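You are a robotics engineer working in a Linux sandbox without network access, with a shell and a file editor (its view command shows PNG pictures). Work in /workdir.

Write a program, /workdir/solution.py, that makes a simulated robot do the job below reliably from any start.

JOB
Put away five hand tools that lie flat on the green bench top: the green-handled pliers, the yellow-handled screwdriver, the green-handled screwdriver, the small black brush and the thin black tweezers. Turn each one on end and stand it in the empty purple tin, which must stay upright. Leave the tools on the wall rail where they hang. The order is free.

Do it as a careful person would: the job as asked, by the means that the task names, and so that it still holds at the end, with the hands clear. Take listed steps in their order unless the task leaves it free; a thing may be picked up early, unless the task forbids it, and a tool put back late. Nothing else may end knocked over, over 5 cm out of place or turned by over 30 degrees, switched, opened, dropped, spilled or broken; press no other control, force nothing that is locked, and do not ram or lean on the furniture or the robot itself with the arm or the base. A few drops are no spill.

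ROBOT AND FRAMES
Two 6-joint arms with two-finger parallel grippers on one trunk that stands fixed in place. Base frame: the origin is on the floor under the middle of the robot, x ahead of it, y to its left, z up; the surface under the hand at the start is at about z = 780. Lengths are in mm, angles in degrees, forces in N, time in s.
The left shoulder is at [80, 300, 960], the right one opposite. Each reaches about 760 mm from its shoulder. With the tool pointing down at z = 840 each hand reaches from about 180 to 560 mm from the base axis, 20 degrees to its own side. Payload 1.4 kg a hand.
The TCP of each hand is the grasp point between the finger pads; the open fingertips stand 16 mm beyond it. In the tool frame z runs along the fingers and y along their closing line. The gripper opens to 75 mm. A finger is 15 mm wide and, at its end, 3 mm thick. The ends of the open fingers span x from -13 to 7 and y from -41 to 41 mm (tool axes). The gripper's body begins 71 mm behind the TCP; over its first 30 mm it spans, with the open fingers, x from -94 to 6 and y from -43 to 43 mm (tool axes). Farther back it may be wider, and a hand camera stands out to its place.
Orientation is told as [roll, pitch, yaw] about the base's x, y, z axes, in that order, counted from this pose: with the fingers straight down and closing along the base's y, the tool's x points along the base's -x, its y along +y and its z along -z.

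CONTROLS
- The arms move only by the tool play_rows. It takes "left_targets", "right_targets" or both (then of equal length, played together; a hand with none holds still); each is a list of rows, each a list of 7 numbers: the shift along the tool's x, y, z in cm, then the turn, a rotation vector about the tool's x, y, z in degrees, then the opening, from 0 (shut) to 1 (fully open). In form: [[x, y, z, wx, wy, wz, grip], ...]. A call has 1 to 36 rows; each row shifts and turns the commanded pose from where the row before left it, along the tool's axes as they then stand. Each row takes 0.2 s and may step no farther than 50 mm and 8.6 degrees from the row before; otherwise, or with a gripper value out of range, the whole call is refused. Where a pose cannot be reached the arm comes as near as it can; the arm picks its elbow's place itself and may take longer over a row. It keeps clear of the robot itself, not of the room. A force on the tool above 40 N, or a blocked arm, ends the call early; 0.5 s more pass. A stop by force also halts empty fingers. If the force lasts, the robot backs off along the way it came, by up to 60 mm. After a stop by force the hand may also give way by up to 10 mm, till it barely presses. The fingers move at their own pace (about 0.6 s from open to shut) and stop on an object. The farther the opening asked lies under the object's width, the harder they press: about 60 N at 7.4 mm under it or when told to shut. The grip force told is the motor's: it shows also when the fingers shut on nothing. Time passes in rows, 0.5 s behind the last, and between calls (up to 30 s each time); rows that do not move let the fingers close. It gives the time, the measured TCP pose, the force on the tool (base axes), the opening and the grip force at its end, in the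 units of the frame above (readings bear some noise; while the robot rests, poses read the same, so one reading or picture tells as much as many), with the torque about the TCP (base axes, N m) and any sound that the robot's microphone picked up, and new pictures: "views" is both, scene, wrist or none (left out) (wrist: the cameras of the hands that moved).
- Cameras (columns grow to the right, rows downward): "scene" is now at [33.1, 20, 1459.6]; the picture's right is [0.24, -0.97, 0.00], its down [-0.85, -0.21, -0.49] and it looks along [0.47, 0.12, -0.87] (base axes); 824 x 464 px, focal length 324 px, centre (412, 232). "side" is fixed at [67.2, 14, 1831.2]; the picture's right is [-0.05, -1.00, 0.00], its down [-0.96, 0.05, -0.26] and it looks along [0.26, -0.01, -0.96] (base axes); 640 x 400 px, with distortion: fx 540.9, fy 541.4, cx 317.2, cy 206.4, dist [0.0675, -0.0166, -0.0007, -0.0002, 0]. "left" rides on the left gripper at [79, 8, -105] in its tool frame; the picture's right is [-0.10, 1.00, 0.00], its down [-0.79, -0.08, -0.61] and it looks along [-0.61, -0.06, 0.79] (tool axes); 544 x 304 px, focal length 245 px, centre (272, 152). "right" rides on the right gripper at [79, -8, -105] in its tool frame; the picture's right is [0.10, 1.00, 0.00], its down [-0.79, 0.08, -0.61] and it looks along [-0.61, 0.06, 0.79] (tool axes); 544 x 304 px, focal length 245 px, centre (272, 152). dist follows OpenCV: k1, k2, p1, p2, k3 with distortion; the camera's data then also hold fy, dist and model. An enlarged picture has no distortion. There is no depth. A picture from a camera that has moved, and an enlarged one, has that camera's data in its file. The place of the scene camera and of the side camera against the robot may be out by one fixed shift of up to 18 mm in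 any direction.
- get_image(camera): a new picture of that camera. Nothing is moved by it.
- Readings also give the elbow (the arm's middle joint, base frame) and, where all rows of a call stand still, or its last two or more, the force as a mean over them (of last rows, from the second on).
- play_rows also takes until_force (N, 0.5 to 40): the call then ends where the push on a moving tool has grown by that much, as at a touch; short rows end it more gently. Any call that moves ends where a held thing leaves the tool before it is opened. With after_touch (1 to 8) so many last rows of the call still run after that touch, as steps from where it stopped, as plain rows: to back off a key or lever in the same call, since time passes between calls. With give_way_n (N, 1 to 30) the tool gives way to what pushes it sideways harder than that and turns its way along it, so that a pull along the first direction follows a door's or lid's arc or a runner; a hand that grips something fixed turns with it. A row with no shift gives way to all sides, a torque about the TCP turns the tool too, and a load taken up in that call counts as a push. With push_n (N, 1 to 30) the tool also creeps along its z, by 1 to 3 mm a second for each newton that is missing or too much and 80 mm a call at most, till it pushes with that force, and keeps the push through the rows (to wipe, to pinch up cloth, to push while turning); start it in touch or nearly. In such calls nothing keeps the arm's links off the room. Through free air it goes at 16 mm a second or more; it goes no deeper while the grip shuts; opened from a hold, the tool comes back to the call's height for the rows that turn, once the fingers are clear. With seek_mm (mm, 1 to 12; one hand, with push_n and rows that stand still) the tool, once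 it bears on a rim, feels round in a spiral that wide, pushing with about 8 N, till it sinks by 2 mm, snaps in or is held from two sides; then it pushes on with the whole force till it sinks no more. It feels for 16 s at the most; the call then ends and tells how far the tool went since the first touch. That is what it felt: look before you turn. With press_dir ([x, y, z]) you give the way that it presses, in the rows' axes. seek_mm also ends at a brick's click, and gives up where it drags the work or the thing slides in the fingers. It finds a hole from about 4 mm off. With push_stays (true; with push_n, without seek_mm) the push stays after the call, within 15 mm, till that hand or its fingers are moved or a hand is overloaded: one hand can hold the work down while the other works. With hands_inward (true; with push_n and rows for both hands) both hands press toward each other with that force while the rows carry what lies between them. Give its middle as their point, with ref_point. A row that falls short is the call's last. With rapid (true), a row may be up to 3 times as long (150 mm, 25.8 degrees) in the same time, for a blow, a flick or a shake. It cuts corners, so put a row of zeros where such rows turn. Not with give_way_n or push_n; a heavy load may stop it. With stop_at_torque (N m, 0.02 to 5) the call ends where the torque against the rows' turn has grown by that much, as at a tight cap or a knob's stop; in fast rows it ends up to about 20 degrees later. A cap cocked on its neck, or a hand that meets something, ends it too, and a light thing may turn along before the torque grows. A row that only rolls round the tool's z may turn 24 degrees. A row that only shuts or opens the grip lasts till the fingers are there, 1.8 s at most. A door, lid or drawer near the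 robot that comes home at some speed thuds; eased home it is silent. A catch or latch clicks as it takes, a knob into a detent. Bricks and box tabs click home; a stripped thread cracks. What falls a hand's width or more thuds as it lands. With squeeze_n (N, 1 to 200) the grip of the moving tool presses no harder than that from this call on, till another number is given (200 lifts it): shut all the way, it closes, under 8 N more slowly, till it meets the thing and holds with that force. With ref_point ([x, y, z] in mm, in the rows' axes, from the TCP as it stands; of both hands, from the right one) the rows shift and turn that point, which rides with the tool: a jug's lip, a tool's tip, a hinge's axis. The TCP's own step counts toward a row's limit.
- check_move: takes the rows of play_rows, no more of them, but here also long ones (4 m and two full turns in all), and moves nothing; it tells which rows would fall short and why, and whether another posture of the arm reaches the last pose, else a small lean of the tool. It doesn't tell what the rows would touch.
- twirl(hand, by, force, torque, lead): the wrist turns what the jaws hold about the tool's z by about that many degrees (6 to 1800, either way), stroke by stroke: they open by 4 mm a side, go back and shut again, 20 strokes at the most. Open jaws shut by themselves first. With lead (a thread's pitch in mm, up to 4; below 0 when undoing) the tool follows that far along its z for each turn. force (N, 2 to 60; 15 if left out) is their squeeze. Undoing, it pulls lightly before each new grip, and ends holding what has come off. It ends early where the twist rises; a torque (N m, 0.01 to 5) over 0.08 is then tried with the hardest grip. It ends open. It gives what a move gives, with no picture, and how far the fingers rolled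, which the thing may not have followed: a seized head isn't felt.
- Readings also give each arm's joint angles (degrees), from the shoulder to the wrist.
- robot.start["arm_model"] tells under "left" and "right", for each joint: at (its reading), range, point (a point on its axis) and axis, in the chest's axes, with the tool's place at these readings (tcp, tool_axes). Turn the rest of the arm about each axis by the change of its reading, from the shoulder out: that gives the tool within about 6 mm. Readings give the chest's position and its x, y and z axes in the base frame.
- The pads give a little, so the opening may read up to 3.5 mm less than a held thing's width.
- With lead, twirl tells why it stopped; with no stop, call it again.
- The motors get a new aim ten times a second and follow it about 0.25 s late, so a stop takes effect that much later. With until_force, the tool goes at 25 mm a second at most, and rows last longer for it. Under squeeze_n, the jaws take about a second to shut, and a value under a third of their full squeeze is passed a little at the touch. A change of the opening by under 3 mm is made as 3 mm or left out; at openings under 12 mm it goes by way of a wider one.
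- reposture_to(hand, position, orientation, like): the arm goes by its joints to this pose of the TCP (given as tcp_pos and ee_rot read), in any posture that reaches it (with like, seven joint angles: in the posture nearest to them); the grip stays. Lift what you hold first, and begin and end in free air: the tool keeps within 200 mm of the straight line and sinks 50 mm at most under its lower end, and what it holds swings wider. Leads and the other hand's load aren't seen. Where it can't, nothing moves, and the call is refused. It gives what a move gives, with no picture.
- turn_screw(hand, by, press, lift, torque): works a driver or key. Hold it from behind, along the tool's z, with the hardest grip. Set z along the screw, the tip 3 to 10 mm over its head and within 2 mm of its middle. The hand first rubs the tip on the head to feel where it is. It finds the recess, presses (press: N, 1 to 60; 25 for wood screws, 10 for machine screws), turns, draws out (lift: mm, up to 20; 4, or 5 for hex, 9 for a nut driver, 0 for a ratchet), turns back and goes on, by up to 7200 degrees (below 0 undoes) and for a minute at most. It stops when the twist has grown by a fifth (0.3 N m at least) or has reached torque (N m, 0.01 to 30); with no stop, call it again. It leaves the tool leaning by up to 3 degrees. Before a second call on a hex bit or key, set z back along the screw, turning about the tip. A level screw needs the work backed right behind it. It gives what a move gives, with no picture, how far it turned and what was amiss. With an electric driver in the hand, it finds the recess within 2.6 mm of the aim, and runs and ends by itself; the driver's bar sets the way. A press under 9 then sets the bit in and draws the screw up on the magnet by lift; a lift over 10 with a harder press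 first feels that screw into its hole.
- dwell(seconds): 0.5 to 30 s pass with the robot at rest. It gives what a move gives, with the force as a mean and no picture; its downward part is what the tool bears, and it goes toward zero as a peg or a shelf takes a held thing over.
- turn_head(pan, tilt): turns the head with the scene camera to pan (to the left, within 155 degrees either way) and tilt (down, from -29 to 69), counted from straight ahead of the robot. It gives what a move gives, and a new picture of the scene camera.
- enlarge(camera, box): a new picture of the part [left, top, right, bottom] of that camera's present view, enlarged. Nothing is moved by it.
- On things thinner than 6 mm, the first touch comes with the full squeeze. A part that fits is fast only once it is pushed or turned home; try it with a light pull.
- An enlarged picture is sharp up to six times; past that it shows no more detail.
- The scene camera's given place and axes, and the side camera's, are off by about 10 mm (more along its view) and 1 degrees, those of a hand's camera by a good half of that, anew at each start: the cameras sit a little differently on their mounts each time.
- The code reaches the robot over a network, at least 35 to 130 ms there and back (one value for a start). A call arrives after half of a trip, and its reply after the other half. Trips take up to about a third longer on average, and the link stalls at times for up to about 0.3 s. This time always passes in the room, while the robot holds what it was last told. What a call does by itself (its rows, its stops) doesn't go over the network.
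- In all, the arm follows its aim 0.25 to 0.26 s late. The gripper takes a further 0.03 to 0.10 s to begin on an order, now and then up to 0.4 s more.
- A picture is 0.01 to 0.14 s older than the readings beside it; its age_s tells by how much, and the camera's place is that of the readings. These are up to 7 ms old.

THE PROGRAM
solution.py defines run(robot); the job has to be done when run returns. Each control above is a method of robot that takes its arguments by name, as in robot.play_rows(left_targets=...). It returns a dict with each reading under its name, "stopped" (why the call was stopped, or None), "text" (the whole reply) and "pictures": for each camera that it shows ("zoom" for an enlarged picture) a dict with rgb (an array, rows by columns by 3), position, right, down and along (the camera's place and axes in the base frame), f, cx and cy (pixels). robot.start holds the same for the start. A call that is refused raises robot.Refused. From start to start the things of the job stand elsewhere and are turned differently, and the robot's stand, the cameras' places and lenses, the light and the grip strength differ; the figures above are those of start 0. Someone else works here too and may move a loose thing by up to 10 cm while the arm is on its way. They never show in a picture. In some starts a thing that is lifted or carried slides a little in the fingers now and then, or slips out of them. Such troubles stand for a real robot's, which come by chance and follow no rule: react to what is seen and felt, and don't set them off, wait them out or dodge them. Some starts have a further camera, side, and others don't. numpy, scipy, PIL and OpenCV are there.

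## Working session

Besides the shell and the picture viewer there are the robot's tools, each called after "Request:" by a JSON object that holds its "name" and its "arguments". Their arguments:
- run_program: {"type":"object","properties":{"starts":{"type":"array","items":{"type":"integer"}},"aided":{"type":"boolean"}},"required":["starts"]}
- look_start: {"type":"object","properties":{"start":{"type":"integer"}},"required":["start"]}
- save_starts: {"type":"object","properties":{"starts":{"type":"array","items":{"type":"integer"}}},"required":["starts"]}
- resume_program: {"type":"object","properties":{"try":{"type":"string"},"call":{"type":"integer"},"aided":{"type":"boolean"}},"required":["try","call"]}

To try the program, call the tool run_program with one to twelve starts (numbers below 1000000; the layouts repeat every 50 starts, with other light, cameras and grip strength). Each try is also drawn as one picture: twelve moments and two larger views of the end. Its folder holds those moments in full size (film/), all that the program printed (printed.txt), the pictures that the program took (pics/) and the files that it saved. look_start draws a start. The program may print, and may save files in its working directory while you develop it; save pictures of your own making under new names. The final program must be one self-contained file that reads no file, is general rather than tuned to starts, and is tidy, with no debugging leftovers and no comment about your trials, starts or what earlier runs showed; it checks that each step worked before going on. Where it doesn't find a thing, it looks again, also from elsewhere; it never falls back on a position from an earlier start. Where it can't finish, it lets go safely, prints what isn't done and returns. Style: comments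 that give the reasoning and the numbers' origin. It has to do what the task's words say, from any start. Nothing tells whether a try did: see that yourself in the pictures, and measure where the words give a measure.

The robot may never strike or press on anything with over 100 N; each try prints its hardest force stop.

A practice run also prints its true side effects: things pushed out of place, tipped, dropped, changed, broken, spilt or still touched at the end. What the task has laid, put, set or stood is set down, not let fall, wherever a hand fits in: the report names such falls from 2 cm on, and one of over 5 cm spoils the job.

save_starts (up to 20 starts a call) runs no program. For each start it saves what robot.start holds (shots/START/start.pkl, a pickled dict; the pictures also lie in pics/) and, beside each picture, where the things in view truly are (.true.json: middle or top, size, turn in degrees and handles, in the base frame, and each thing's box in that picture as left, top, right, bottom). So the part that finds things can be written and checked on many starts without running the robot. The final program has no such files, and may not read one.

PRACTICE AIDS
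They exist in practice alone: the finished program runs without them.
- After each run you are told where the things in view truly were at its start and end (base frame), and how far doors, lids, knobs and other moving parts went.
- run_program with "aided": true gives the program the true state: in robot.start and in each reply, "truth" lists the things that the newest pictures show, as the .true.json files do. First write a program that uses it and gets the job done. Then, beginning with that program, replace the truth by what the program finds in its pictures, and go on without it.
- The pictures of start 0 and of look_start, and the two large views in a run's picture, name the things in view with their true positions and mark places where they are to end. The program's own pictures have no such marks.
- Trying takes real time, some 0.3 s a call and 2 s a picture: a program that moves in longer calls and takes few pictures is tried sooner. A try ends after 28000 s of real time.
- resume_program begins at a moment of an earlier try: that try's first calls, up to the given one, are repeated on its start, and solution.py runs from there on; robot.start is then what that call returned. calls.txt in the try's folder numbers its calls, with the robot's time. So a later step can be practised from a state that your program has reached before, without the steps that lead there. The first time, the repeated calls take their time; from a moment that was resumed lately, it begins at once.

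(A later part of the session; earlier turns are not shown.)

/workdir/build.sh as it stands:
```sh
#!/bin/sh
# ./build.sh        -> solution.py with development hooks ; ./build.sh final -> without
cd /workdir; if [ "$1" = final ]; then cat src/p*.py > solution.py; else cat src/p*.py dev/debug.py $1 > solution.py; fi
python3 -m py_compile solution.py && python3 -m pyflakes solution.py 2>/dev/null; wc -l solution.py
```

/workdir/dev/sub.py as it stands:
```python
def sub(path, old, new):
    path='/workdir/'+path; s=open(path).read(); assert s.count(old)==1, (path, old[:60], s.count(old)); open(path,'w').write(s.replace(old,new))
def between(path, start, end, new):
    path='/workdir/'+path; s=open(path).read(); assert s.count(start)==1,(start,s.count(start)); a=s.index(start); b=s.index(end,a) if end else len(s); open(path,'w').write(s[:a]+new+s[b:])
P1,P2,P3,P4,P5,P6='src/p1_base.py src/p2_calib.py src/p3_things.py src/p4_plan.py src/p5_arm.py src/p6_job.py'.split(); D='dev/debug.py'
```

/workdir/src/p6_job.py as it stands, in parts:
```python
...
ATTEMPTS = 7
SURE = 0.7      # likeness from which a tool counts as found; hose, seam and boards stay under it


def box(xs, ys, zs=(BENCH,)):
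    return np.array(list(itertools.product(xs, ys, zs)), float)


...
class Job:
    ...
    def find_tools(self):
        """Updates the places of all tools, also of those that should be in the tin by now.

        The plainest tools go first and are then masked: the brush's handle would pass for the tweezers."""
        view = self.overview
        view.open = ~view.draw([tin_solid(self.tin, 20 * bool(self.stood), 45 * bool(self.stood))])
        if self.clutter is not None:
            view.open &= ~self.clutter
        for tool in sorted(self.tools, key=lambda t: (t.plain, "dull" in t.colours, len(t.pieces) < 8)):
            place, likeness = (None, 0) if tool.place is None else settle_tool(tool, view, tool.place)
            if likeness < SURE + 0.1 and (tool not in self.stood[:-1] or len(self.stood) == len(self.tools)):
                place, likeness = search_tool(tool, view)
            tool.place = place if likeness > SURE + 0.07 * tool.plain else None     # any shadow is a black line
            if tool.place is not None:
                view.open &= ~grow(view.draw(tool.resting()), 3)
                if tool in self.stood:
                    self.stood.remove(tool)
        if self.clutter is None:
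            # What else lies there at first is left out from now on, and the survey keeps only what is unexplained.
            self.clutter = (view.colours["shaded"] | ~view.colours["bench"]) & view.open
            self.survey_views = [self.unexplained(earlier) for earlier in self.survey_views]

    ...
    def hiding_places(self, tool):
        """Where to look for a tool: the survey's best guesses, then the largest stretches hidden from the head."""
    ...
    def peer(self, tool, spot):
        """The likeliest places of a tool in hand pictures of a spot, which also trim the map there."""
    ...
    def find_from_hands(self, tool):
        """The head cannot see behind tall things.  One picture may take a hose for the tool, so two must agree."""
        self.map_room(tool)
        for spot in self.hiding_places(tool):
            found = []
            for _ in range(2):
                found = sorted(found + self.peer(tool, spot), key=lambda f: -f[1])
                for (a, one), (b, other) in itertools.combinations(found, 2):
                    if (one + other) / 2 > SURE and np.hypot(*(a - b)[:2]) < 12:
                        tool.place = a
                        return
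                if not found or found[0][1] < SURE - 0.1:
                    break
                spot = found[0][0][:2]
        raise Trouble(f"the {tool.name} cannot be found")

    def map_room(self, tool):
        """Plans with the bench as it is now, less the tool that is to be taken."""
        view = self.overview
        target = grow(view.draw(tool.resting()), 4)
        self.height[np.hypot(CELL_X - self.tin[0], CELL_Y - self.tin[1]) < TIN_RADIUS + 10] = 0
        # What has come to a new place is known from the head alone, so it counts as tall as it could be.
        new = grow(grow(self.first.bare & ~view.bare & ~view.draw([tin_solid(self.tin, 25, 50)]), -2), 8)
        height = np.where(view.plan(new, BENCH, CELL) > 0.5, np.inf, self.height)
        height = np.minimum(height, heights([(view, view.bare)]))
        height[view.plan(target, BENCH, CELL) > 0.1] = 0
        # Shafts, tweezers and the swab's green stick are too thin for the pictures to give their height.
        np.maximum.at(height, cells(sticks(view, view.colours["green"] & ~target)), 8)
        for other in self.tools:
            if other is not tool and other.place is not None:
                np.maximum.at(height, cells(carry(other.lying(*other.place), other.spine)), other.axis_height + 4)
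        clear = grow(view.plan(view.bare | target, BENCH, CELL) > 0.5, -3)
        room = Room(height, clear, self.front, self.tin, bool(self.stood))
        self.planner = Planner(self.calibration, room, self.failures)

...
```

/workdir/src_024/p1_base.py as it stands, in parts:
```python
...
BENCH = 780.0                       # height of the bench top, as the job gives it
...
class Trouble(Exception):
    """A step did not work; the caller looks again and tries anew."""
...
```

```bash
cd /workdir/dev; cat > e26.py <<'EOF'
from sub import *
between(P6, '''        self.map_room(tool)
        for spot in self.hiding_places(tool):
''', '''    def map_room(''', '''        self.map_room(tool)
        best, place = SURE, None
        for spot in self.hiding_places(tool):
            found = []
            for _ in range(2):
                found = sorted(found + self.peer(tool, spot), key=lambda f: -f[1])
                for (a, one), (b, other) in itertools.combinations(found, 2):
                    if (one + other) / 2 > best and np.hypot(*(a - b)[:2]) < 12:
                        best, place = (one + other) / 2, a
                if best > bar_for(tool) or not found or found[0][1] < SURE - 0.1:
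                    break
                spot = found[0][0][:2]
            if best > bar_for(tool):
                break
        if place is None:
            raise Trouble(f"the {tool.name} cannot be found")
        tool.place = place

''')
sub(P6, '''            tool.place = place if likeness > SURE + 0.07 * tool.plain else None     # any shadow is a black line
''', '''            tool.place = place if likeness > bar_for(tool) else None
''')
sub(P6, '''def box(xs, ys, zs=(BENCH,)):''', '''def bar_for(tool):
    """The likeness that leaves no doubt.  Any seam or shadow is a black line, so the tweezers need more."""
    return SURE + 0.07 * tool.plain


def box(xs, ys, zs=(BENCH,)):''')
sub(P6, "SURE = 0.7      # likeness from which a tool counts as found; hose, seam and boards stay under it", "SURE = 0.7      # likeness from which a tool counts as found; boards and other clutter stay under it")
import re
s=open('/workdir/'+P6).read().replace('bar_for(','threshold('); open('/workdir/'+P6,'w').write(s)
EOF
python3 e26.py; cd ..; awk 'length > 120' src/*.py; cat src/p2*.py src/p4*.py
```

```text
# ---------------------------------------------------------------- self-calibration

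# Where the hand camera's sight grazes the rounded tips of the open fingers, in the tool frame.
FINGERTIPS = np.array([[4.3, -39.0, 14.0], [4.3, 39.0, 14.0]])


@cache
def hand_solids(opening):
    """Fingers, slide and camera as convex solids in the tool frame, from side views of the hand."""
    profile = ((16, -5, 3), (0, -18, 8), (-24, -42, 16), (-46, -72, 24), (-71, -94, 24))    # z, back edge, thickness
    solids = [[(x, side * (opening / 2 + y), z) for z, back, thick in pair for x in (back, 7) for y in (0, thick)]
              for side in (-1, 1) for pair in zip(profile, profile[1:])]
    boxes = [((-94, -60), (side * opening / 2, side * (opening / 2 + 24)), (-46, -71)) for side in (-1, 1)]
    boxes += [((-94, 7), (-46, 46), (-60, -90)), ((-76, -12), (-32, 32), (-90, -165)),
              ((66, 99), (-20, 20), (-105, -138))]
    return [np.array(s, float) for s in solids] + [np.array(list(itertools.product(*b)), float) for b in boxes]


def texture(view, fine):
    """Band-passed plan of a picture, and where it counts.

    The coarse one is ruled by the things on the bench.  The fine one keeps the
    bench's own mottling and marks alone, since these truly lie in its plane."""
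    usable = view.plan(view.open & view.bare if fine else view.open) > 0.99
    rows, columns = np.ogrid[NEAR:FAR, -SIDE:SIDE]
    x, y, z = view.pose[:3, 3]
    usable &= np.hypot(rows - x, columns - y) < 1.5 * (z - BENCH)       # no grazing sight
    usable = grow(usable, -4)
    light = np.log(view.plan(view.rgb[..., 1]) + 10) * usable
    sharp, soft = (blur(light, s) / (blur(usable, s) + 1e-4) for s in (1.3, 6))
    return np.tanh((sharp - soft) * usable / (0.03 if fine else 0.12)), usable


def match_patches(plan, usable, chart, search, stride, half=24):
    """Pairs of bench points: where patches of a plan lie, and where the chart has them."""
    padded = cv2.copyMakeBorder(chart, search, search, search, search, cv2.BORDER_CONSTANT)
    cover = cv2.blur(usable.astype(np.float32), (2 * half, 2 * half))
    pairs = []
    for i, j in itertools.product(range(half, plan.shape[0] - half, stride), range(half, plan.shape[1] - half, stride)):
        if cover[i, j] < 0.5:
            continue
        fit = cv2.matchTemplate(padded[i - half:i + half + 2 * search, j - half:j + half + 2 * search],
                                plan[i - half:i + half, j - half:j + half], cv2.TM_CCOEFF_NORMED)
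        _, top, _, (u, v) = cv2.minMaxLoc(fit)
        if 0.3 < top < 0.999 and min(u, v) > 0 and max(u, v) < 2 * search:
            di, dj = ((b - a) / (2 * (2 * top - a - b) + 1e-9)      # top of a parabola
                      for a, b in ((fit[v - 1, u], fit[v + 1, u]), (fit[v, u - 1], fit[v, u + 1])))
            pairs.append((i, j, i + v + di - search, j + u + dj - search))
    return np.array(pairs).reshape(-1, 4) + (NEAR, -SIDE, NEAR, -SIDE)


def slopes(function, x, columns):
    """Value and forward-difference Jacobian of a function, for the given columns."""
    value = function(x)
    jacobian = np.zeros((len(value), len(x)))
    for column in columns:
        ahead = x.copy()
        ahead[column] += 0.01
        jacobian[:, column] = (function(ahead) - value) / 0.01
    return value, jacobian


class Calibration:
    """Where the head camera, the hands and their cameras truly are.

    x holds the head camera's error (6), and for each arm the joints' offsets
    (6), the camera's error on its mount (6), the joints' sag under the hand's
    weight (6) and their play (6).  SPREAD is how large each may be, after the
    figures in the robot's description."""

    SPREAD = np.concatenate([[14] * 3, [1, 1, 2]] + 2 * [[1.5] * 6, [5] * 3, [1.2] * 3, [1.5] * 6, [0.25] * 6])

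    def __init__(self, start):
        self.x = np.zeros(len(self.SPREAD))
        self.chains = {side: Chain(start, side) for side in ("left", "right")}
        self.blocks = {"left": slice(6, 30), "right": slice(30, 54)}
        self.mounts, self.sightings, self.tips = {}, [], {}
        self.charts = self.charted = self.chart_pose = None

    def error(self, side, loads, x=None):
        offset, _, sag, play = (self.x if x is None else x)[self.blocks[side]].reshape(4, 6)
        return offset + sag * loads + play * np.tanh(loads / 0.01)

    def hand(self, side, q):
        """True pose of the tool frame at joint readings q."""
        chain = self.chains[side]
        return chain.forward(q + self.error(side, chain.loads(q)))

    def joints(self, side, pose, margin=4):
        """Readings that put the tool frame at a pose, or None if there are none within the limits."""
        chain = self.chains[side]
        q = chain.inverse(pose)
        if q is None:
            return None
        q = q - self.error(side, chain.loads(q))
        return q if (q > chain.low + margin).all() and (q < chain.high - margin).all() else None

    def mount(self, side, x=None):
        return self.mounts[side] @ nudge((self.x if x is None else x)[self.blocks[side]][6:12])

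    def camera(self, side, q):
        return self.hand(side, q) @ self.mount(side)

    def head(self, read, x=None):
        x = self.x if x is None else x
        return frame(turn(x[3:6]) @ read[:3, :3], read[:3, 3] + x[:3])

    def chart(self, tiles):
        """Joins the head camera's pictures to the two charts that hand pictures are matched with."""
        self.charted, self.charts = tiles[0], []
        for tile in tiles:
            tile.pose = self.head(tile.read)
        for fine in (False, True):
            plans = [texture(tile, fine) for tile in tiles]
            self.charts.append(sum(p for p, _ in plans) / np.maximum(1, sum(u.astype(np.float32) for _, u in plans)))
        self.chart_pose = self.charted.pose

    def register(self, view, rough):
        """Pixels of a hand picture, with the chart's points that they show; None if they do not agree."""
        first, x = view.pose, np.zeros(6)
        random = np.random.default_rng(0)
        spread = np.array([14, 14, 10, 4, 4, 4.0])

        def moved(x):
            return frame(turn(x[3:]) @ first[:3, :3], first[:3, 3] + x[:3])

        # Each stage: fine texture or not, search range, spacing of patches, tolerance.
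        stages = (False, 56, 24, 7.0), (False, 14, 22, 3.0), (True, 9, 20, 1.5), (True, 4, 18, 1.2)
        for fine, search, stride, tolerance in stages if rough else stages[2:]:
            view.pose = moved(x)
            pairs = match_patches(*texture(view, fine), self.charts[fine], search, stride)
            if len(pairs) < 8:
                view.pose = first
                return None
            pixels = view.project(np.column_stack([pairs[:, :2], np.full(len(pairs), BENCH)]))
            miss, jacobian = slopes(lambda x: (view.on_bench(pixels, moved(x))[:, :2] - pairs[:, 2:]).ravel(),
                                    x, range(6))
            prior = np.diag((tolerance / 2 / spread) ** 2)

            def solve(rows):
                part = jacobian[rows]
                step = -np.linalg.solve(part.T @ part + prior, part.T @ miss[rows] + prior @ x)
                return step, np.linalg.norm((miss + jacobian @ step).reshape(-1, 2), axis=1)

            trials = [solve((2 * random.choice(len(pairs), count)[:, None] + (0, 1)).ravel()) for count in (2, 3) * 100]
            step, gaps = max(trials, key=lambda t: np.maximum(0, 1 - (t[1] / tolerance) ** 2).sum())
            for _ in range(3):
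                step, gaps = solve(np.repeat(gaps < tolerance, 2))
            x = x + step
        view.pose = first
        good = np.flatnonzero(gaps < tolerance)
        if len(good) < max(30, 0.4 * len(pairs)):
            return None
        good = good[::1 + len(good) // 60]
        points = np.column_stack([pairs[good, 2:], np.full(len(good), BENCH)])
        return pixels[good], self.charted.project(points, self.chart_pose)

    def learn(self, side, q, view, rough):
        """Takes in a hand picture; tells whether it could be matched."""
        match = self.register(view, rough)
        if match is not None:
            self.sightings.append((side, q, self.chains[side].loads(q), view, *match))
            self.fit()
        return match is not None

    def learn_all(self, tiles, shots):
        """Takes in the survey: the head's pictures, and for each side its joint readings with their pictures.

        Each match helps to place the other pictures, so those that failed get another go.
        The last goes start from all round, in case the errors exceed the search range."""
        for side in shots:
            self.find_fingertips(side, [view for _, view in shots[side]])
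        self.chart(tiles)
        waiting = {view: (side, q) for side in shots for q, view in shots[side]}
        for go, offset in enumerate((0 * X, 0 * X, 45 * X, -45 * X, 45 * Y, -45 * Y)):
            for view, (side, q) in list(waiting.items()):
                view.pose = shifted(self.camera(side, q), offset)
                if self.learn(side, q, view, rough=True):
                    del waiting[view]
                    self.chart(tiles)
            matches = min(sum(view not in waiting for _, view in shots[side]) for side in shots)
            if go > 0 and matches >= 4:
                break
        if matches < 2:
            raise Trouble("the hands' pictures do not match the head's")

    def find_fingertips(self, side, views):
        """The fingers are what is never green while the bench passes behind them."""
        never = blur(np.mean([v.colours["bench"] | v.colours["green"] for v in views], axis=0) == 0, 0.6) > 0.5
        _, labels, sizes, _ = cv2.connectedComponentsWithStats(never.astype(np.uint8))
        rows, columns = np.nonzero(never & (sizes[labels, cv2.CC_STAT_AREA] > 4000))     # a finger fills 15000 pixels
        tips = []
        for guess in views[0].project(FINGERTIPS, self.mounts[side]):
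            near = np.hypot(columns - guess[0], rows - guess[1]) < 55
            if not near.any():
                raise Trouble(f"the {side} hand's fingers were not made out")
            top = rows[near].min()
            tips.append((columns[near & (rows <= top + 1)].mean(), top - 0.5))
        self.tips[side] = (views[0], np.array(tips))
        self.fit()

    def fit(self):
        """Gauss-Newton on all matches so far, with the spreads as priors."""
        def sighting(x, side, q, loads, view, pixels, chart_pixels):
            camera = self.chains[side].forward(q + self.error(side, loads, x)) @ self.mount(side, x)
            points = self.charted.on_bench(chart_pixels, self.head(self.charted.read, x))
            # Neighbouring patches share their errors, so a picture counts as 12 points good to a pixel.
            return (view.project(points, camera) - pixels).ravel() * np.sqrt(12 / len(pixels))

        def fingertips(x, side, view, pixels):
            return (view.project(FINGERTIPS, self.mount(side, x)) - pixels).ravel() / 0.4

        terms = [(sighting, s) for s in self.sightings] + [(fingertips, (s, *t)) for s, t in self.tips.items()]
        for _ in range(3):
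            normal, pull = np.diag(self.SPREAD ** -2.0), self.x / self.SPREAD ** 2
            for function, data in terms:
                miss, jacobian = slopes(lambda x: function(x, *data), self.x, np.r_[:6, self.blocks[data[0]]])
                normal, pull = normal + jacobian.T @ jacobian, pull + jacobian.T @ miss
            step = np.linalg.solve(normal, pull)
            self.x = self.x - step
            if np.abs(step / self.SPREAD).max() < 0.15:
                break


# ---------------------------------------------------------------- what stands in the way

CELL = 4                                # side of the obstacle map's cells
LEVELS = np.arange(CELL / 2, 132, CELL)  # nothing within reach is much taller than the tin
CELL_X, CELL_Y = np.mgrid[NEAR:FAR:CELL, -SIDE:SIDE:CELL]


def cells(points):
    """Rows and columns of the cells under points."""
    index = np.rint((np.asarray(points)[:, :2] - (NEAR, -SIDE)) / CELL).astype(int)
    return tuple(np.clip(index, 0, np.array(CELL_X.shape) - 1).T)


def heights(sights):
    """Height of what stands on each cell: a column ends where some camera sees bare bench through it."""
    standing, height = np.ones(CELL_X.shape, bool), np.zeros(CELL_X.shape)
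    sights = [(view, grow(clear, -1).astype(np.float32)) for view, clear in sights]
    for level in LEVELS:
        for view, clear in sights:
            standing &= view.plan(clear, BENCH + level, CELL) < 0.9
        height[standing] = level + CELL / 2
    return height


def sticks(view, mask):
    """Points on long, thin, straight things in a mask."""
    plan = (view.plan(mask, BENCH + 4, 2) > 0.25).astype(np.uint8)
    found = [np.zeros((0, 2))]
    for outline in cv2.findContours(plan, cv2.RETR_EXTERNAL, cv2.CHAIN_APPROX_NONE)[0]:
        width, length = 2 * np.sort(cv2.minAreaRect(outline)[1])
        if width < 16 and length > 50:
            found.append(2 * outline[:, 0, ::-1] + (NEAR, -SIDE))
    return np.vstack(found)


class Room:
    """Distances to the things on the bench, the tin among them.  clear: cells where the head sees bare bench."""

    def __init__(self, height, clear, front, tin, stocked):
        self.clear, self.front, self.tin, self.stocked = clear, front, tin, stocked
        # Shiny faces mirror the bench and come out too small, so everything is widened by a cell.
        height = ndimage.grey_dilation(np.where(CELL_X > front + 16, height, 0), 3)
        self.distance = CELL * (ndimage.distance_transform_edt(LEVELS[:, None, None] > height) - 0.5)

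    def gaps(self, points, tin=True):
        x, y, z = points.T
        level = np.clip(np.rint((z - BENCH - LEVELS[0]) / CELL).astype(int), 0, len(LEVELS) - 1)
        gaps = self.distance[(level, *cells(points))]
        gaps = gaps + np.maximum(0, z - BENCH - LEVELS[-1])
        # Beyond the map's height: the robot's own stand, the wall, and the tall gear in the far corners.
        gaps = np.min([gaps, np.maximum(x - NEAR, z - 1020), FAR - x, np.maximum(470 - x, 440 - np.abs(y))], axis=0)
        if tin:
            radius = np.hypot(x - self.tin[0], y - self.tin[1])
            gaps = np.minimum(gaps, np.maximum(radius - TIN_RADIUS, z - RIM))
            if self.stocked:    # leaning tools stand out by up to 20 mm sideways and 45 mm upward
                gaps = np.minimum(gaps, np.max([radius - TIN_RADIUS - 20, z - RIM - 45, RIM - z], axis=0))
        return gaps


@cache
def hand_points(opening):
    """Points through the hand's solids, and how much less room each needs than the body does.

    Aiming errors grow with the distance from the fingertips, which the hand camera guides."""
    points = np.vstack([np.linspace(a, b, 2 + int(np.linalg.norm(a - b) / 8))
                        for corners in hand_solids(opening) for a, b in itertools.combinations(corners, 2)])
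    points = points[np.unique(np.rint(points / 6), axis=0, return_index=True)[1]]
< truncated lines 294-311 >
...ame."""
    cube = np.array(list(itertools.product((-42, 42), repeat=3)))
    joints = chain.skeleton(q)
    return ([carry(hand, corners) for corners in hand_solids(opening)]
            + [np.vstack([a + cube, b + cube]) for a, b in zip(joints, joints[1:])])


def crowding(gap):
    """Cost of a gap: none from 20 mm up, steep below the 8 mm that the hand may be out by."""
    return np.inf if gap < 1 else max(0, 20 - gap) / 8 + max(0, 8 - gap) ** 1.5


# ---------------------------------------------------------------- choosing grips and poses

PAD = np.array([1.0, 0.0, 10.0])        # middle of the fingertips' rounding, 6 mm from their end
LEAN = 13                               # a tool let go at this lean falls to the far rim
HOVER = 70
RAISING = np.array([0, -0.6, -0.7, 0.5, 0, 0])      # a turn of the joints that lifts the hand


class Grip:
    """How a hand holds a tool.  held is the tool's pose in the hand's frame.

    With sense 1 the tool's x runs toward the hand camera.  tilt leans the hand
    along the tool, away from the camera's side, and roll leans it sideways.
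    With skew the fingers come down aslant and turn the tool as they close."""

    def __init__(self, side, tool, along, width, sense, tilt, roll, skew=0):
        self.side, self.tool, self.along, self.width, self.sense = side, tool, along, width, sense
        self.tilt, self.roll, self.skew = tilt, roll, skew
        self.lean, slant = np.sin(np.radians(abs(roll))), np.radians(abs(skew))
        room = max(width, 10) + (16 if roll or skew else 26)       # 8 or 13 mm a side to aim in
        # A hand that leans sideways stands on one finger.  The other gets below the tool's top
        # only when they are nearly shut, so the standing one is left to sweep the tool in.
        self.bias = max(0, room - (2 * tool.axis_height - 3) / max(self.lean, 0.01)) / 2
        # Aslant, the fingertip's width of 12 mm takes up room as well.
        self.opening = round((room + 2 * self.bias + 12 * np.sin(slant)) / np.cos(slant))
        axes = turn(X * roll) @ np.diag([sense, -sense, -1.0]) @ turn(Y * tilt)
        pad = np.array([along, 0, 6 - tool.axis_height + (width / 2 + 2) * self.lean])
        self.on_tool = frame(axes, pad - axes @ PAD)
        self.held = np.linalg.inv(self.on_tool)

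    def hand(self, place):
        """Pose of the hand that holds the tool lying at a place."""
        return self.tool.lying(*place) @ self.on_tool

    def turned(self, place, share=1.0):
        """Where the closing fingers turn the tool to, or have after a share of the way."""
        pivot = carry(self.tool.lying(*place), X * self.along)[:2]
        return (*(pivot + turn(Z * self.skew * share)[:2, :2] @ (place[:2] - pivot)), place[2] + self.skew * share)

    def landing(self, place):
        """Pose of the open hand on the bench, about to take the tool."""
        offset = (0, np.sign(self.roll) * self.bias, (self.opening - self.width) / 2 * self.lean)
        return self.tool.lying(*self.turned(place)) @ shifted(self.on_tool, offset)

    @property
    def foot(self):
        """The end that goes into the tin, in the hand's frame."""
        return carry(self.held, X * self.tool.length * (self.sense > 0))

    def upright(self, foot, azimuth):
        """Hand pose that has the tool's foot at a point, its top leaning the way the hand points."""
        down = self.sense * self.held[:3, 0]
        across = unit(Y - down * down[1])
        wanted = turn(Z * azimuth) @ turn(Y * LEAN) @ np.column_stack([-Z, Y, X])
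        axes = wanted @ np.column_stack([down, across, cross(down, across)]).T
        return frame(axes, foot - axes @ self.foot)


class Planner:
    """Picks the cheapest of many candidates.  Costs add up crowding, awkward angles and earlier failures."""

    def __init__(self, calibration, room, failures):
        self.calibration, self.room, self.failures = calibration, room, failures
        self.approaches = {}

    def cost(self, side, hand, opening, load=(), tin=True):
        q = self.calibration.joints(side, hand)
        if q is None:
            return np.inf
        return crowding(clearance(self.room, self.calibration.chains[side], q, hand, opening, load, tin))

    def raised(self, side, hand, height):
        """The pose higher up.  If the wrist's limit or the reach ask for it, it points outward a little."""
        outward = hand[:3, 3] - self.calibration.chains[side].points[0]
        for pitch in range(0, 7 + int(height / 3), 2):
            pose = frame(turn(pitch * unit(cross(outward, Z))) @ hand[:3, :3], hand[:3, 3] + Z * height)
            if self.calibration.joints(side, pose) is not None:
                return pose
        return shifted(hand, Z * height)

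    def landing_cost(self, side, hand, opening):
        """The place may turn out to be a little farther off, and the hand has to get above it."""
        farther = shifted(hand, 10 * unit((hand[:3, 3] - self.calibration.chains[side].points[0]) * (1, 1, 0)))
        if self.calibration.joints(side, farther, margin=8) is None:
            return np.inf
        cost = self.cost(side, hand, opening)
        return cost if cost == np.inf else cost + self.cost(side, self.raised(side, hand, HOVER), 75) / 2

    def awkwardness(self, grip):
        """What speaks against a grip wherever the tool lies: its angles, and failures of grips like it."""
        failed = [old for old in self.failures if old.tool is grip.tool]
        cost = (grip.roll / 14) ** 2 + (grip.skew / 15) ** 2
        if failed and grip.width < 5:       # the tweezers may have been tipped over, and are flat at that end then
            cost += 4
        return cost + sum(2 + (old.sense == grip.sense) + (old.tilt == grip.tilt) + (old.roll == grip.roll)
                          for old in failed if (old.side, old.along) == (grip.side, grip.along))

    def grip_cost(self, grip, place):
        cost = self.awkwardness(grip) + self.landing_cost(grip.side, grip.landing(place), grip.opening)
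        if grip.skew and cost < np.inf:
            swept = [carry(grip.tool.lying(*grip.turned(place, share)), grip.tool.spine) for share in (0.5, 0.75, 1)]
            cost += crowding(self.room.gaps(np.vstack(swept)).min()) / 2
        return cost

    def in_tin(self, grip, azimuth, lane, height):
        """Hand pose with the foot in a lane.  At the mouth the foot keeps nearer the middle, clear of the rim."""
        share = np.interp(height, (FLOOR + 30, RIM), (1, 0.6))
        offset = turn(Z * azimuth)[:2, :2] @ lane * share
        return grip.upright(np.array([*(self.room.tin + offset), height]), azimuth)

    def deepest(self, grip, azimuth, lane):
        """Lowest height of the foot at which the fingers stay 5 mm above the rim."""
        points = carry(self.in_tin(grip, azimuth, lane, FLOOR), hand_points(grip.width + 16)[0])
        over_rim = np.abs(np.hypot(*(points[:, :2] - self.room.tin).T) - TIN_RADIUS + 2) < 9
        return FLOOR + RIM + 5 - points[over_rim, 2].min()

    def approach(self, grip):
        """Cost and azimuth of the best way to the tin: somewhat from the side, so that the head sees it."""
        x, y = self.room.tin - self.calibration.chains[grip.side].points[0, :2]
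        outward, inward = np.degrees(np.arctan2(y, x)), 1 if grip.side == "right" else -1
        options = []
        for swing in range(-30, 50, 10):
            azimuth = outward + inward * swing
            poses = [self.in_tin(grip, azimuth, grip.tool.lane, height) for height in (FLOOR, RIM + 65)]
            cost = sum(self.cost(grip.side, pose, grip.width + 16, tin=False) for pose in poses)
            roomy = all(self.calibration.joints(grip.side, shifted(pose, 15 * unit(np.array([x, y, 0]))), 8) is not None
                        for pose in poses)
            options.append((cost + abs(swing - 20) / 20 + 3 * (not roomy), azimuth))
        return min(options)

    def standing_grip(self, tool, place, rolls):
        """Cost and the best grip for standing a tool up from a place.  A tilt keeps the hand off the rim."""
        best = np.inf, None
        for side, (rank, (along, width)), tilt, roll in itertools.product(
                self.calibration.chains, enumerate(tool.end_grips), (20, 10, 0), rolls):
            grip = Grip(side, tool, along, width, 1 if along < tool.length / 2 else -1, tilt, roll)
            cost = self.grip_cost(grip, place) + rank + (20 - tilt) / 10
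            if cost < best[0]:
                key = side, tool, along, tilt
                if key not in self.approaches:
                    self.approaches[key] = self.approach(grip)[0]
                if cost + self.approaches[key] < best[0]:
                    best = cost + self.approaches[key], grip
        return best

    def showing(self, grip, azimuth, overview):
        """A pose near the tin in which the head sees the held tool against bare bench, and the tin as well."""
        chain, inward = self.calibration.chains[grip.side], 1 if grip.side == "right" else -1
        spine = carry(grip.held, grip.tool.spine)
        weights = 1 + 2 * (np.linalg.norm(spine - grip.foot, axis=1) < 30)      # the foot matters most
        backdrop, best = grow(overview.bare, -8), (np.inf, None)
        for x, y, height, swing in itertools.product(
                range(-240, 1, 40), range(-160, 161, 40), (BENCH + 60, RIM + 30), (0, 20)):
            hand = grip.upright(np.array([*(self.room.tin + (x, y)), height]), azimuth + inward * swing)
            points = carry(hand, spine)
            cost = np.hypot(x, y) / 100 + swing / 40 + self.cost(grip.side, hand, grip.width, spine)
            cost += 2 * (points[:, 0].min() < self.room.front + 30)     # what slips should land on the bench
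            if cost + 8 * np.average(~overview.sample(backdrop, points), weights=weights) < best[0]:
                free = ~overview.draw(arm_solids(chain, self.calibration.joints(grip.side, hand), hand, grip.width))
                cost += 8 * np.average(~overview.sample(backdrop & free, points), weights=weights)
                cost += 3 * (~overview.sample(free, circle(self.room.tin, TIN_RADIUS + 15, RIM))).mean()
                best = min(best, (cost, hand), key=lambda option: option[0])
        if best[1] is None:
            raise Trouble(f"there is no room to look at the {grip.tool.name} in the hand")
        return best[1]

    def viewpoints(self, side, spot):
        """Three hand poses whose cameras look on a spot steeply, past what stands near it, and from well apart."""
        ground, options = circle(spot, 40, BENCH, 8), []
        for x, y, azimuth in itertools.product(range(-40, 41, 10), range(-40, 41, 10), range(-150, 151, 30)):
            axes = turn((x, y, 0)) @ turn(Z * azimuth) @ DOWNWARD
            hand = frame(axes, (*spot, BENCH) - axes @ (-25, 0, 200))     # amid what the fingers leave of the picture
            cost = self.cost(side, hand, 75)
            if cost < 1:
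                eye = (hand @ self.calibration.mount(side))[:3, 3]
                rays = np.vstack([ground + share * (eye - ground) for share in np.arange(0.15, 0.45, 0.03)])
                hidden = (self.room.gaps(rays) < 0).reshape(-1, len(ground)).any(axis=0).mean()
                options.append((cost + 4 * hidden + np.linalg.norm(eye[:2] - spot) / 100, eye, hand))
        chosen = []
        for _, eye, hand in sorted(options, key=lambda option: option[0]):
            if len(chosen) < 3 and all(np.linalg.norm(eye - other) > 80 for other, _ in chosen):
                chosen.append((eye, hand))
        return [hand for _, hand in chosen]

    def route(self, side, start, goal, opening, load=()):
        """Joint path between two postures, arched as high as it takes to pass everything."""
        chain = self.calibration.chains[side]
        share = np.linspace(0, 1, 25)[:, None]
        options = []
        for arch in (0, 10, 20, 30, 45):
            path = start + (goal - start) * share + arch * np.sin(np.pi * share) ** 0.6 * RAISING
            path = np.clip(path, np.minimum(chain.low + 5, start), np.maximum(chain.high - 5, start))
            gaps = np.array([clearance(self.room, chain, q, self.calibration.hand(side, q), opening, load)
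                             for q in path])
            # On the way the arm trails its aim, so it wants 30 mm; at the ends it has what it has.
            wanted = np.minimum(30, np.minimum(gaps[0] + 100 * share[:, 0], gaps[-1] + 100 * share[::-1, 0]))
            options.append((max(0, (wanted - gaps).max()) + arch / 10, arch, path))
            if options[-1][0] < arch / 10 + 1:
                break
        return min(options)[2][1:]

    def free_places(self, tool):
        """Places where a tool would lie well within the bench and in sight, with 20 mm round it; nearest first."""
        places = []
        for place in itertools.product(range(270, 500, 30), range(-300, 330, 30), range(0, 360, 30)):
            points = carry(tool.lying(*place), tool.spine)
            on_bench = points[:, 0].min() > self.room.front + 40 and self.room.clear[cells(points)].all()
            if on_bench and self.room.gaps(points).min() > 20:
                places.append(place)
        x, y, heading = tool.place
        return sorted(places, key=lambda p: np.hypot(p[0] - x, p[1] - y) + abs((p[2] - heading + 180) % 360 - 180))

    def fetch(self, tool):
        """Cost, grip and goal for moving a tool to where it can be stood up from."""
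        options = itertools.product(
            self.calibration.chains, tool.grips, (1, -1), range(-40, 30, 10), tool.rolls, tool.skews)
        grips = [Grip(side, tool, along, width, sense, tilt, roll, skew)
                 for side, (along, width), sense, tilt, roll, skew in options
                 if not skew or 25 < along < tool.length - 25]      # aslant, a finger would pass the end
        extras = {g: abs(g.tilt) / 30 + abs(g.along - tool.length / 2) / 60 + 2 * (g.width < 5) for g in grips}
        ranked = []
        for grip in sorted(grips, key=lambda g: extras[g] + self.awkwardness(g)):
            if len(ranked) == 12 and extras[grip] + self.awkwardness(grip) > ranked[-1][0]:
                break
            cost = extras[grip] + self.grip_cost(grip, tool.place)
            if cost < np.inf:
                ranked = sorted(ranked + [(cost, grip)], key=lambda option: option[0])[:12]
        best = np.inf, None, None
        for rank, place in enumerate(self.free_places(tool)[:300]):
            for cost, grip in ranked:
                cost += rank / 100
                if cost < best[0]:
                    cost += self.landing_cost(grip.side, grip.hand(place), grip.width + 12)
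                if cost < best[0]:
                    cost += self.standing_grip(tool, place, (0,))[0]
                    if cost < best[0]:
                        best = cost, grip, place
                    break
        return best
```

```bash
cd /workdir; cat src/p5*.py
```

```text
# ---------------------------------------------------------------- moving an arm

# Postures, alike for both arms since their joints are mirrored.
PARKED = np.array([-50, 5, 75, 70, 90, 0.0])        # out to the side, clear of the head's sight
READY = np.array([10, 15, 75, 70, 90, 0.0])         # high over the bench
# Postures for calibrating: the hand camera sees the bench, and every joint goes through its working range.
SURVEY = np.array([[0, 22, 78, 72, 90, 0], [12, 38, 54, 74, 72, 95], [22, 30, 74, 68, 112, -100],
                   [45, 26, 74, 70, 90, 0], [60, 30, 76, 46, 140, -85], [32, 22, 88, 30, 70, 95]], float)
FRICTION = np.array([0.1, 0.7, 0.7, 0.3, 0.3, 0.2])     # how far each joint stops short of its aim


class Arm:
    """Rows move the commanded pose, not the measured one, so the arm keeps track of its own aim."""

    def __init__(self, robot, readings, calibration, side):
        self.robot, self.readings, self.calibration, self.side = robot, readings, calibration, side
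        self.chain = calibration.chains[side]
        self.aim, self.slack, self.opening = self.q, np.zeros(6), 75

    @property
    def q(self):
        return np.array(self.readings[f"{self.side}_joint angles"])[self.chain.real]

    @property
    def pose(self):
        return self.calibration.hand(self.side, self.q)

    @property
    def width(self):
        return self.readings[f"{self.side}_grip_width"]

    @property
    def holds(self):
        """Empty fingers read 0, the squeezed tweezers 1 mm."""
        return self.opening == 0 and self.width > 0.5

    def begin(self):
        """Lifts the hand to a pose given outright, after which its aim is known."""
        goal = shifted(self.chain.forward(self.q), 90 * Z)
        angles = Rotation.from_matrix(goal[:3, :3] @ DOWNWARD).as_euler("xyz", degrees=True)
        self.readings.update(self.robot.reposture_to(
            hand=self.side, position=goal[:3, 3].tolist(), orientation=angles.tolist(),
            like=self.readings[f"{self.side}_joint angles"]))
        self.aim = self.chain.inverse(goal)
        self.slack = self.aim - self.q

    def play(self, rows):
        """Gives the reason why the rows were stopped, or None."""
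        rows = [[float(value) for value in row] for row in rows]
        for first in range(0, len(rows), 36):
            reply = self.robot.play_rows(**{f"{self.side}_targets": rows[first:first + 36]})
            self.readings.update(reply)
            if reply["stopped"]:
                break
        # After a stop, or a row that fell short, the robot aims where the hand has got to.
        if reply["stopped"] or np.abs(self.aim - self.q).max() > 8:
            self.aim, self.slack = self.q, np.zeros(6)
        return reply["stopped"]

    def follow(self, path, pace=1.0, opening=None, least=0.08):
        """Goes through joint readings, at up to pace times 40 mm and 7 degrees a row.

        A joint that has to turn by more than least is aimed farther by its friction."""
        aims = [self.aim]
        for step in np.diff([self.q, *path], axis=0):
            slack = np.where(np.abs(step) > least, FRICTION * np.sign(step), self.slack)
            aims.append(aims[-1] + step + slack - self.slack)
            self.slack = slack
        aims = np.vstack([aims[0]] + [np.linspace(a, b, 2 + int(np.abs(b - a).max() / 3))[1:]
                                      for a, b in zip(aims, aims[1:])])

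        def steps(joints):
            poses = [self.chain.forward(q) for q in joints]
            moves = [np.linalg.inv(a) @ b for a, b in zip(poses, poses[1:])]
            return np.array([[*move[:3, 3] / 10, *rotation_vector(move[:3, :3])] for move in moves])

        sizes = np.linalg.norm(steps(aims).reshape(-1, 2, 3), axis=2) / (4 * pace, 7 * pace)
        progress = np.concatenate([[0], np.cumsum(sizes.max(axis=1) + 1e-6)])
        marks = np.linspace(0, progress[-1], 2 + int(progress[-1]))
        rows = steps(np.column_stack([np.interp(marks, progress, joint) for joint in aims.T]))
        opening = self.opening if opening is None else opening
        grips = np.linspace(self.opening, opening, len(rows) + 1)[1:] / 75
        self.aim, self.opening = aims[-1], opening
        return self.play([*np.column_stack([rows, grips]), [0] * 6 + [opening / 75]])

    def travel(self, path, pace=1.0):
        """A move through free air, which nothing should stop."""
        stopped = self.follow(path, pace)
        if stopped or np.abs(self.q - path[-1]).max() > 7:
            raise Trouble(f"the {self.side} arm did not get there: {stopped or 'out of reach'}")

    def joints(self, pose):
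        q = self.calibration.joints(self.side, pose, margin=2)
        if q is None:
            raise Trouble(f"a pose is out of the {self.side} arm's reach")
        return q

    def line(self, pose):
        """Joint path along which the hand goes straight to a pose."""
        start = self.pose
        shift, spin = pose[:3, 3] - start[:3, 3], rotation_vector(pose[:3, :3] @ start[:3, :3].T)
        poses = [frame(turn(spin * t) @ start[:3, :3], start[:3, 3] + shift * t)
                 for t in np.linspace(0, 1, 2 + int(np.linalg.norm(shift) / 15))[1:-1]]
        path = [self.calibration.joints(self.side, between, margin=0) for between in poses]
        return [q for q in path if q is not None] + [self.joints(pose)]

    def settle(self, pose, within=2.0):
        """Makes up for what the soft joints left over."""
        for _ in range(3):
            miss = np.linalg.inv(pose) @ self.pose
            if np.linalg.norm(miss[:3, 3]) < within and np.linalg.norm(rotation_vector(miss[:3, :3])) < within:
                break
            self.travel([self.joints(pose)])

    def step_down(self, pose, least=0.08):
        """Gives the turn that the joints still owe.

        A stop on force would trip on the joints' friction.  But the joints yield by 2 mm a newton,
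        so a blocked step of 20 mm presses with some 10 N at most, and shows in the readings."""
        stopped = self.follow(self.line(pose), pace=0.2, least=least)
        if stopped:
            raise Trouble(f"the {self.side} hand was stopped on its way down: {stopped}")
        return self.joints(pose) - self.q

    def creep(self, pose):
        """A short step down; gives how far the hand stays above the pose."""
        owed = np.zeros(6)
        for _ in range(2):
            owed += self.step_down(pose)
            short = self.pose[2, 3] - pose[2, 3]
            if short < 4:
                return short
            if short > 12:      # more than friction leaves over
                break
        self.follow([self.q - 0.7 * owed])      # eases off
        return short

    def press(self, depth):
        """Aims a little deeper and gives how far the hand follows.

        The joints are on their way down already; a new allowance for friction would outweigh the step."""
        before = self.pose
        self.step_down(shifted(before, -depth * Z), least=np.inf)
        return before[2, 3] - self.pose[2, 3]

    def land(self, pose, on_bench):
        """Goes down to a pose, and on till the bench stops the fingers; gives how far above the pose they end.

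        Far out, the hand may be a centimetre higher than it is reckoned."""
        self.step_down(pose)
        for _ in range(4 * on_bench):
            if self.press(6) < 2.5:
                break
        return self.pose[2, 3] - pose[2, 3]

    def pinch(self, width):
        """Closing in steps centres the tool gently, and lets a leaning hand follow its lower finger down."""
        lean = abs(self.pose[2, 1])
        openings = [*np.arange(max(width + 6, 13), self.opening - 5, 13)[::-1], width]
        for opening, following in zip(openings, openings[1:]):
            sink = lean * (self.opening - (following if following == width else opening)) / 2
            self.set_opening(opening)
            if sink > 1:
                self.press(sink)
        self.set_opening(0)

    def rest(self):
        """Waits till the hand stands still; near a straight elbow it creeps on for a second or two."""
        for _ in range(5):
            before = self.q
            self.readings.update(self.robot.dwell(seconds=0.7))
            if np.abs(self.q - before).max() < 0.15:
                break

    def set_opening(self, opening):
        self.opening = opening
        return self.play([[0] * 6 + [opening / 75]] * 2)

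    def picture(self):
        """The hand camera's view, with the fingers masked."""
        view = View(self.robot.get_image(camera=self.side)["pictures"][self.side])
        self.calibration.mounts.setdefault(self.side, np.linalg.inv(self.chain.forward(self.q)) @ view.read)
        view.pose = self.calibration.mount(self.side)
        # Until the fingertips have been found, the camera's place on the hand is unsure by some 20 pixels.
        margin = 5 if self.side in self.calibration.tips else 22
        view.open = ~grow(view.draw(hand_solids(round(self.width))[:-2]), margin)
        view.pose = self.pose @ view.pose
        return view
```

```bash
cd /workdir; ./build.sh final; python3 dev/lint.py; awk 'length > 120' solution.py; grep -n "open(\|pickle\|imwrite\|start 0\|run 0\|trial" solution.py
```

```text
1694 solution.py
100:                trial = score(x + step)
101:                if trial > best:
102:                    best, x = trial, x + step
413:            trials = [solve((2 * random.choice(len(pairs), count)[:, None] + (0, 1)).ravel()) for count in (2, 3) * 100]
414:            step, gaps = max(trials, key=lambda t: np.maximum(0, 1 - (t[1] / tolerance) ** 2).sum())
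```

Request:
{"name": "run_program", "arguments": {"starts": [176,120]}}

```text
start 176: the program ran to its end; ended at 418 s after 234 calls; force stops 0; side effects: none; picture: runs/026_start176/film.png
truly, at the start (base frame, mm): flat pliers middle [392.0, -287.0, 785.0], turned -180.0 degrees; tool tin middle [531.0, 3.0, 837.0], turned 18.0 degrees; anti-static brush middle [398.0, -89.0, 786.0], turned 90.0 degrees; cross-head screwdriver middle [350.0, -124.0, 789.0], turned -180.0 degrees; cross-head screwdriver middle [330.0, -304.0, 789.0], turned -180.0 degrees; tweezers middle [526.0, 291.0, 784.0], turned -93.0 degrees; flat pliers moving half middle [363.0, -298.0, 785.0], turned to 0.0 degrees (shut 0.0, open 25.0); splicer battery middle [480.0, 300.0, 826.0], turned -90.0 degrees; supply board middle [330.0, 250.0, 789.0], turned -100.0 degrees; cooling fan module middle [380.0, 425.0, 794.0], turned -150.0 degrees; hot air hose middle [472.0, -410.0, 795.0]; cooling fan rotor middle [390.0, 430.0, 796.0], turned to -0.0 degrees (shut 0.0, open 360.0); tweezers sprung leg middle [532.0, 291.0, 784.0], turned to -0.0 degrees (shut 0.0, open 4.0); label tape middle [530.0, -370.0, 789.0], turned 180.0 degrees; hot air wand middle [585.0, -252.0, 834.0], turned 20.0 degrees; foam swab middle [414.0, 148.0, 784.0], turned -80.0 degrees
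truly, at the end (base frame, mm): flat pliers middle [547.0, 8.0, 853.0], turned 138.0 degrees; tool tin middle [531.0, 3.0, 837.0], turned 18.0 degrees; anti-static brush middle [528.0, 13.0, 852.0], turned -111.0 degrees; cross-head screwdriver middle [534.0, -1.0, 858.0], turned 143.0 degrees; cross-head screwdriver middle [513.0, 9.0, 858.0], turned 143.0 degrees; tweezers middle [538.0, 5.0, 840.0], turned -35.0 degrees; spare driver chuck middle [261.0, -595.0, 808.0], turned to -0.0 degrees (shut 0.0, open 360.0); microscope power key middle [550.0, 541.0, 1009.0], slid to -0.0 (shut 0.0, open 3.0); spare driver trigger middle [335.0, -646.0, 808.0], slid to -0.0 (shut 0.0, open 6.0); spare cordless driver middle [348.0, -656.0, 808.0], turned 177.0 degrees; spare driver direction slider middle [395.0, -571.0, 808.0], slid to 0.0 (shut 0.0, open 14.0); black test probe middle [280.0, 554.0, 785.0], turned -90.0 degrees; red test probe middle [250.0, 554.0, 785.0], turned -90.0 degrees; open splicer chassis middle [420.0, 710.0, 813.0], turned -82.0 degrees; cooling fan rotor middle [390.0, 430.0, 796.0], turned to -0.0 degrees (shut 0.0, open 360.0); cooling fan module middle [380.0, 425.0, 794.0], turned -150.0 degrees
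truly, parts that move: flat pliers moving half turns from 0 (shut) to 25 (open) degrees: 0 at the start, 0 to 0 on the way, -0 at the end; cooling fan rotor turns from 0 (shut) to 360 (open) degrees: -0 at the start, -0 to -0 on the way, -0 at the end; tweezers sprung leg turns from 0 (shut) to 4 (open) degrees: -0 at the start, -0 to 4.3 on the way, 2.3 at the end; hot air station power switch turns from -7 (shut) to 7 (open) degrees: -7 at the start, -7 to -7 on the way, -7 at the end; spare driver direction slider slides from 0 (shut) to 14 (open) mm: 0 at the start, 0 to 0 on the way, 0 at the end; microscope power key slides from 0 (shut) to 3 (open) mm: -0 at the start, -0 to -0 on the way, -0 at the end; spare driver chuck turns from 0 (shut) to 360 (open) degrees: -0 at the start, -0 to -0 on the way, -0 at the end; spare driver trigger slides from 0 (shut) to 6 (open) mm: -0 at the start, -0 to -0 on the way, -0 at the end

start 120: the program ran to its end; ended at 506 s after 287 calls; force stops 0; side effects: none; picture: runs/026_start120/film.png
truly, at the start (base frame, mm): flat pliers middle [392.0, -287.0, 785.0], turned -180.0 degrees; tool tin middle [440.0, -10.0, 837.0], turned 158.0 degrees; anti-static brush middle [341.0, 95.0, 786.0], turned -96.0 degrees; cross-head screwdriver middle [350.0, -124.0, 789.0], turned -180.0 degrees; cross-head screwdriver middle [330.0, -304.0, 789.0], turned -180.0 degrees; tweezers middle [568.0, 246.0, 784.0], turned 93.0 degrees; splicer battery middle [480.0, 300.0, 826.0], turned -90.0 degrees; flat pliers moving half middle [363.0, -298.0, 785.0], turned to 0.0 degrees (shut 0.0, open 25.0); supply board middle [330.0, 250.0, 789.0], turned -100.0 degrees; cooling fan module middle [380.0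, 425.0, 794.0], turned -150.0 degrees; cooling fan rotor middle [390.0, 430.0, 796.0], turned to -0.0 degrees (shut 0.0, open 360.0); hot air hose middle [472.0, -410.0, 795.0]; label tape middle [530.0, -370.0, 789.0], turned 180.0 degrees; hot air wand middle [585.0, -252.0, 834.0], turned 20.0 degrees; foam swab middle [414.0, 148.0, 784.0], turned -80.0 degrees; tweezers sprung leg middle [562.0, 246.0, 784.0], turned to -0.0 degrees (shut 0.0, open 4.0)
truly, at the end (base frame, mm): flat pliers middle [458.0, -3.0, 854.0], turned 143.0 degrees; tool tin middle [440.0, -10.0, 837.0], turned 158.0 degrees; anti-static brush middle [440.0, -2.0, 852.0], turned -124.0 degrees; cross-head screwdriver middle [446.0, -17.0, 858.0], turned 126.0 degrees; cross-head screwdriver middle [424.0, -3.0, 858.0], turned 148.0 degrees; tweezers middle [453.0, -1.0, 838.0], turned 131.0 degrees; microscope power key middle [550.0, 541.0, 1009.0], slid to -0.0 (shut 0.0, open 3.0); spare driver chuck middle [261.0, -595.0, 808.0], turned to -0.0 degrees (shut 0.0, open 360.0); spare driver trigger middle [335.0, -646.0, 808.0], slid to -0.0 (shut 0.0, open 6.0); chassis board screw middle [379.0, 644.0, 822.0], slid to 0.0 (shut 0.0, open 5.0); spare cordless driver middle [348.0, -656.0, 808.0], turned 177.0 degrees; spare driver direction slider middle [395.0, -571.0, 808.0], slid to 0.0 (shut 0.0, open 14.0); black test probe middle [280.0, 554.0, 785.0], turned -90.0 degrees; red test probe middle [250.0, 554.0, 785.0], turned -90.0 degrees; open splicer chassis middle [420.0, 710.0, 813.0], turned -82.0 degrees; cooling fan rotor middle [390.0, 430.0, 796.0], turned to -0.0 degrees (shut 0.0, open 360.0)
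truly, parts that move: flat pliers moving half turns from 0 (shut) to 25 (open) degrees: 0 at the start, 0 to 0 on the way, 0 at the end; cooling fan rotor turns from 0 (shut) to 360 (open) degrees: -0 at the start, -0 to -0 on the way, -0 at the end; tweezers sprung leg turns from 0 (shut) to 4 (open) degrees: -0 at the start, -0 to 4.2 on the way, 0 at the end; hot air station power switch turns from -7 (shut) to 7 (open) degrees: -7 at the start, -7 to -7 on the way, -7 at the end; spare driver direction slider slides from 0 (shut) to 14 (open) mm: 0 at the start, 0 to 0 on the way, 0 at the end; microscope power key slides from 0 (shut) to 3 (open) mm: -0 at the start, -0 to -0 on the way, -0 at the end; chassis board screw slides from 0 (shut) to 5 (open) mm: 0 at the start, 0 to 0 on the way, 0 at the end; spare driver trigger slides from 0 (shut) to 6 (open) mm: -0 at the start, -0 to -0 on the way, -0 at the end
```

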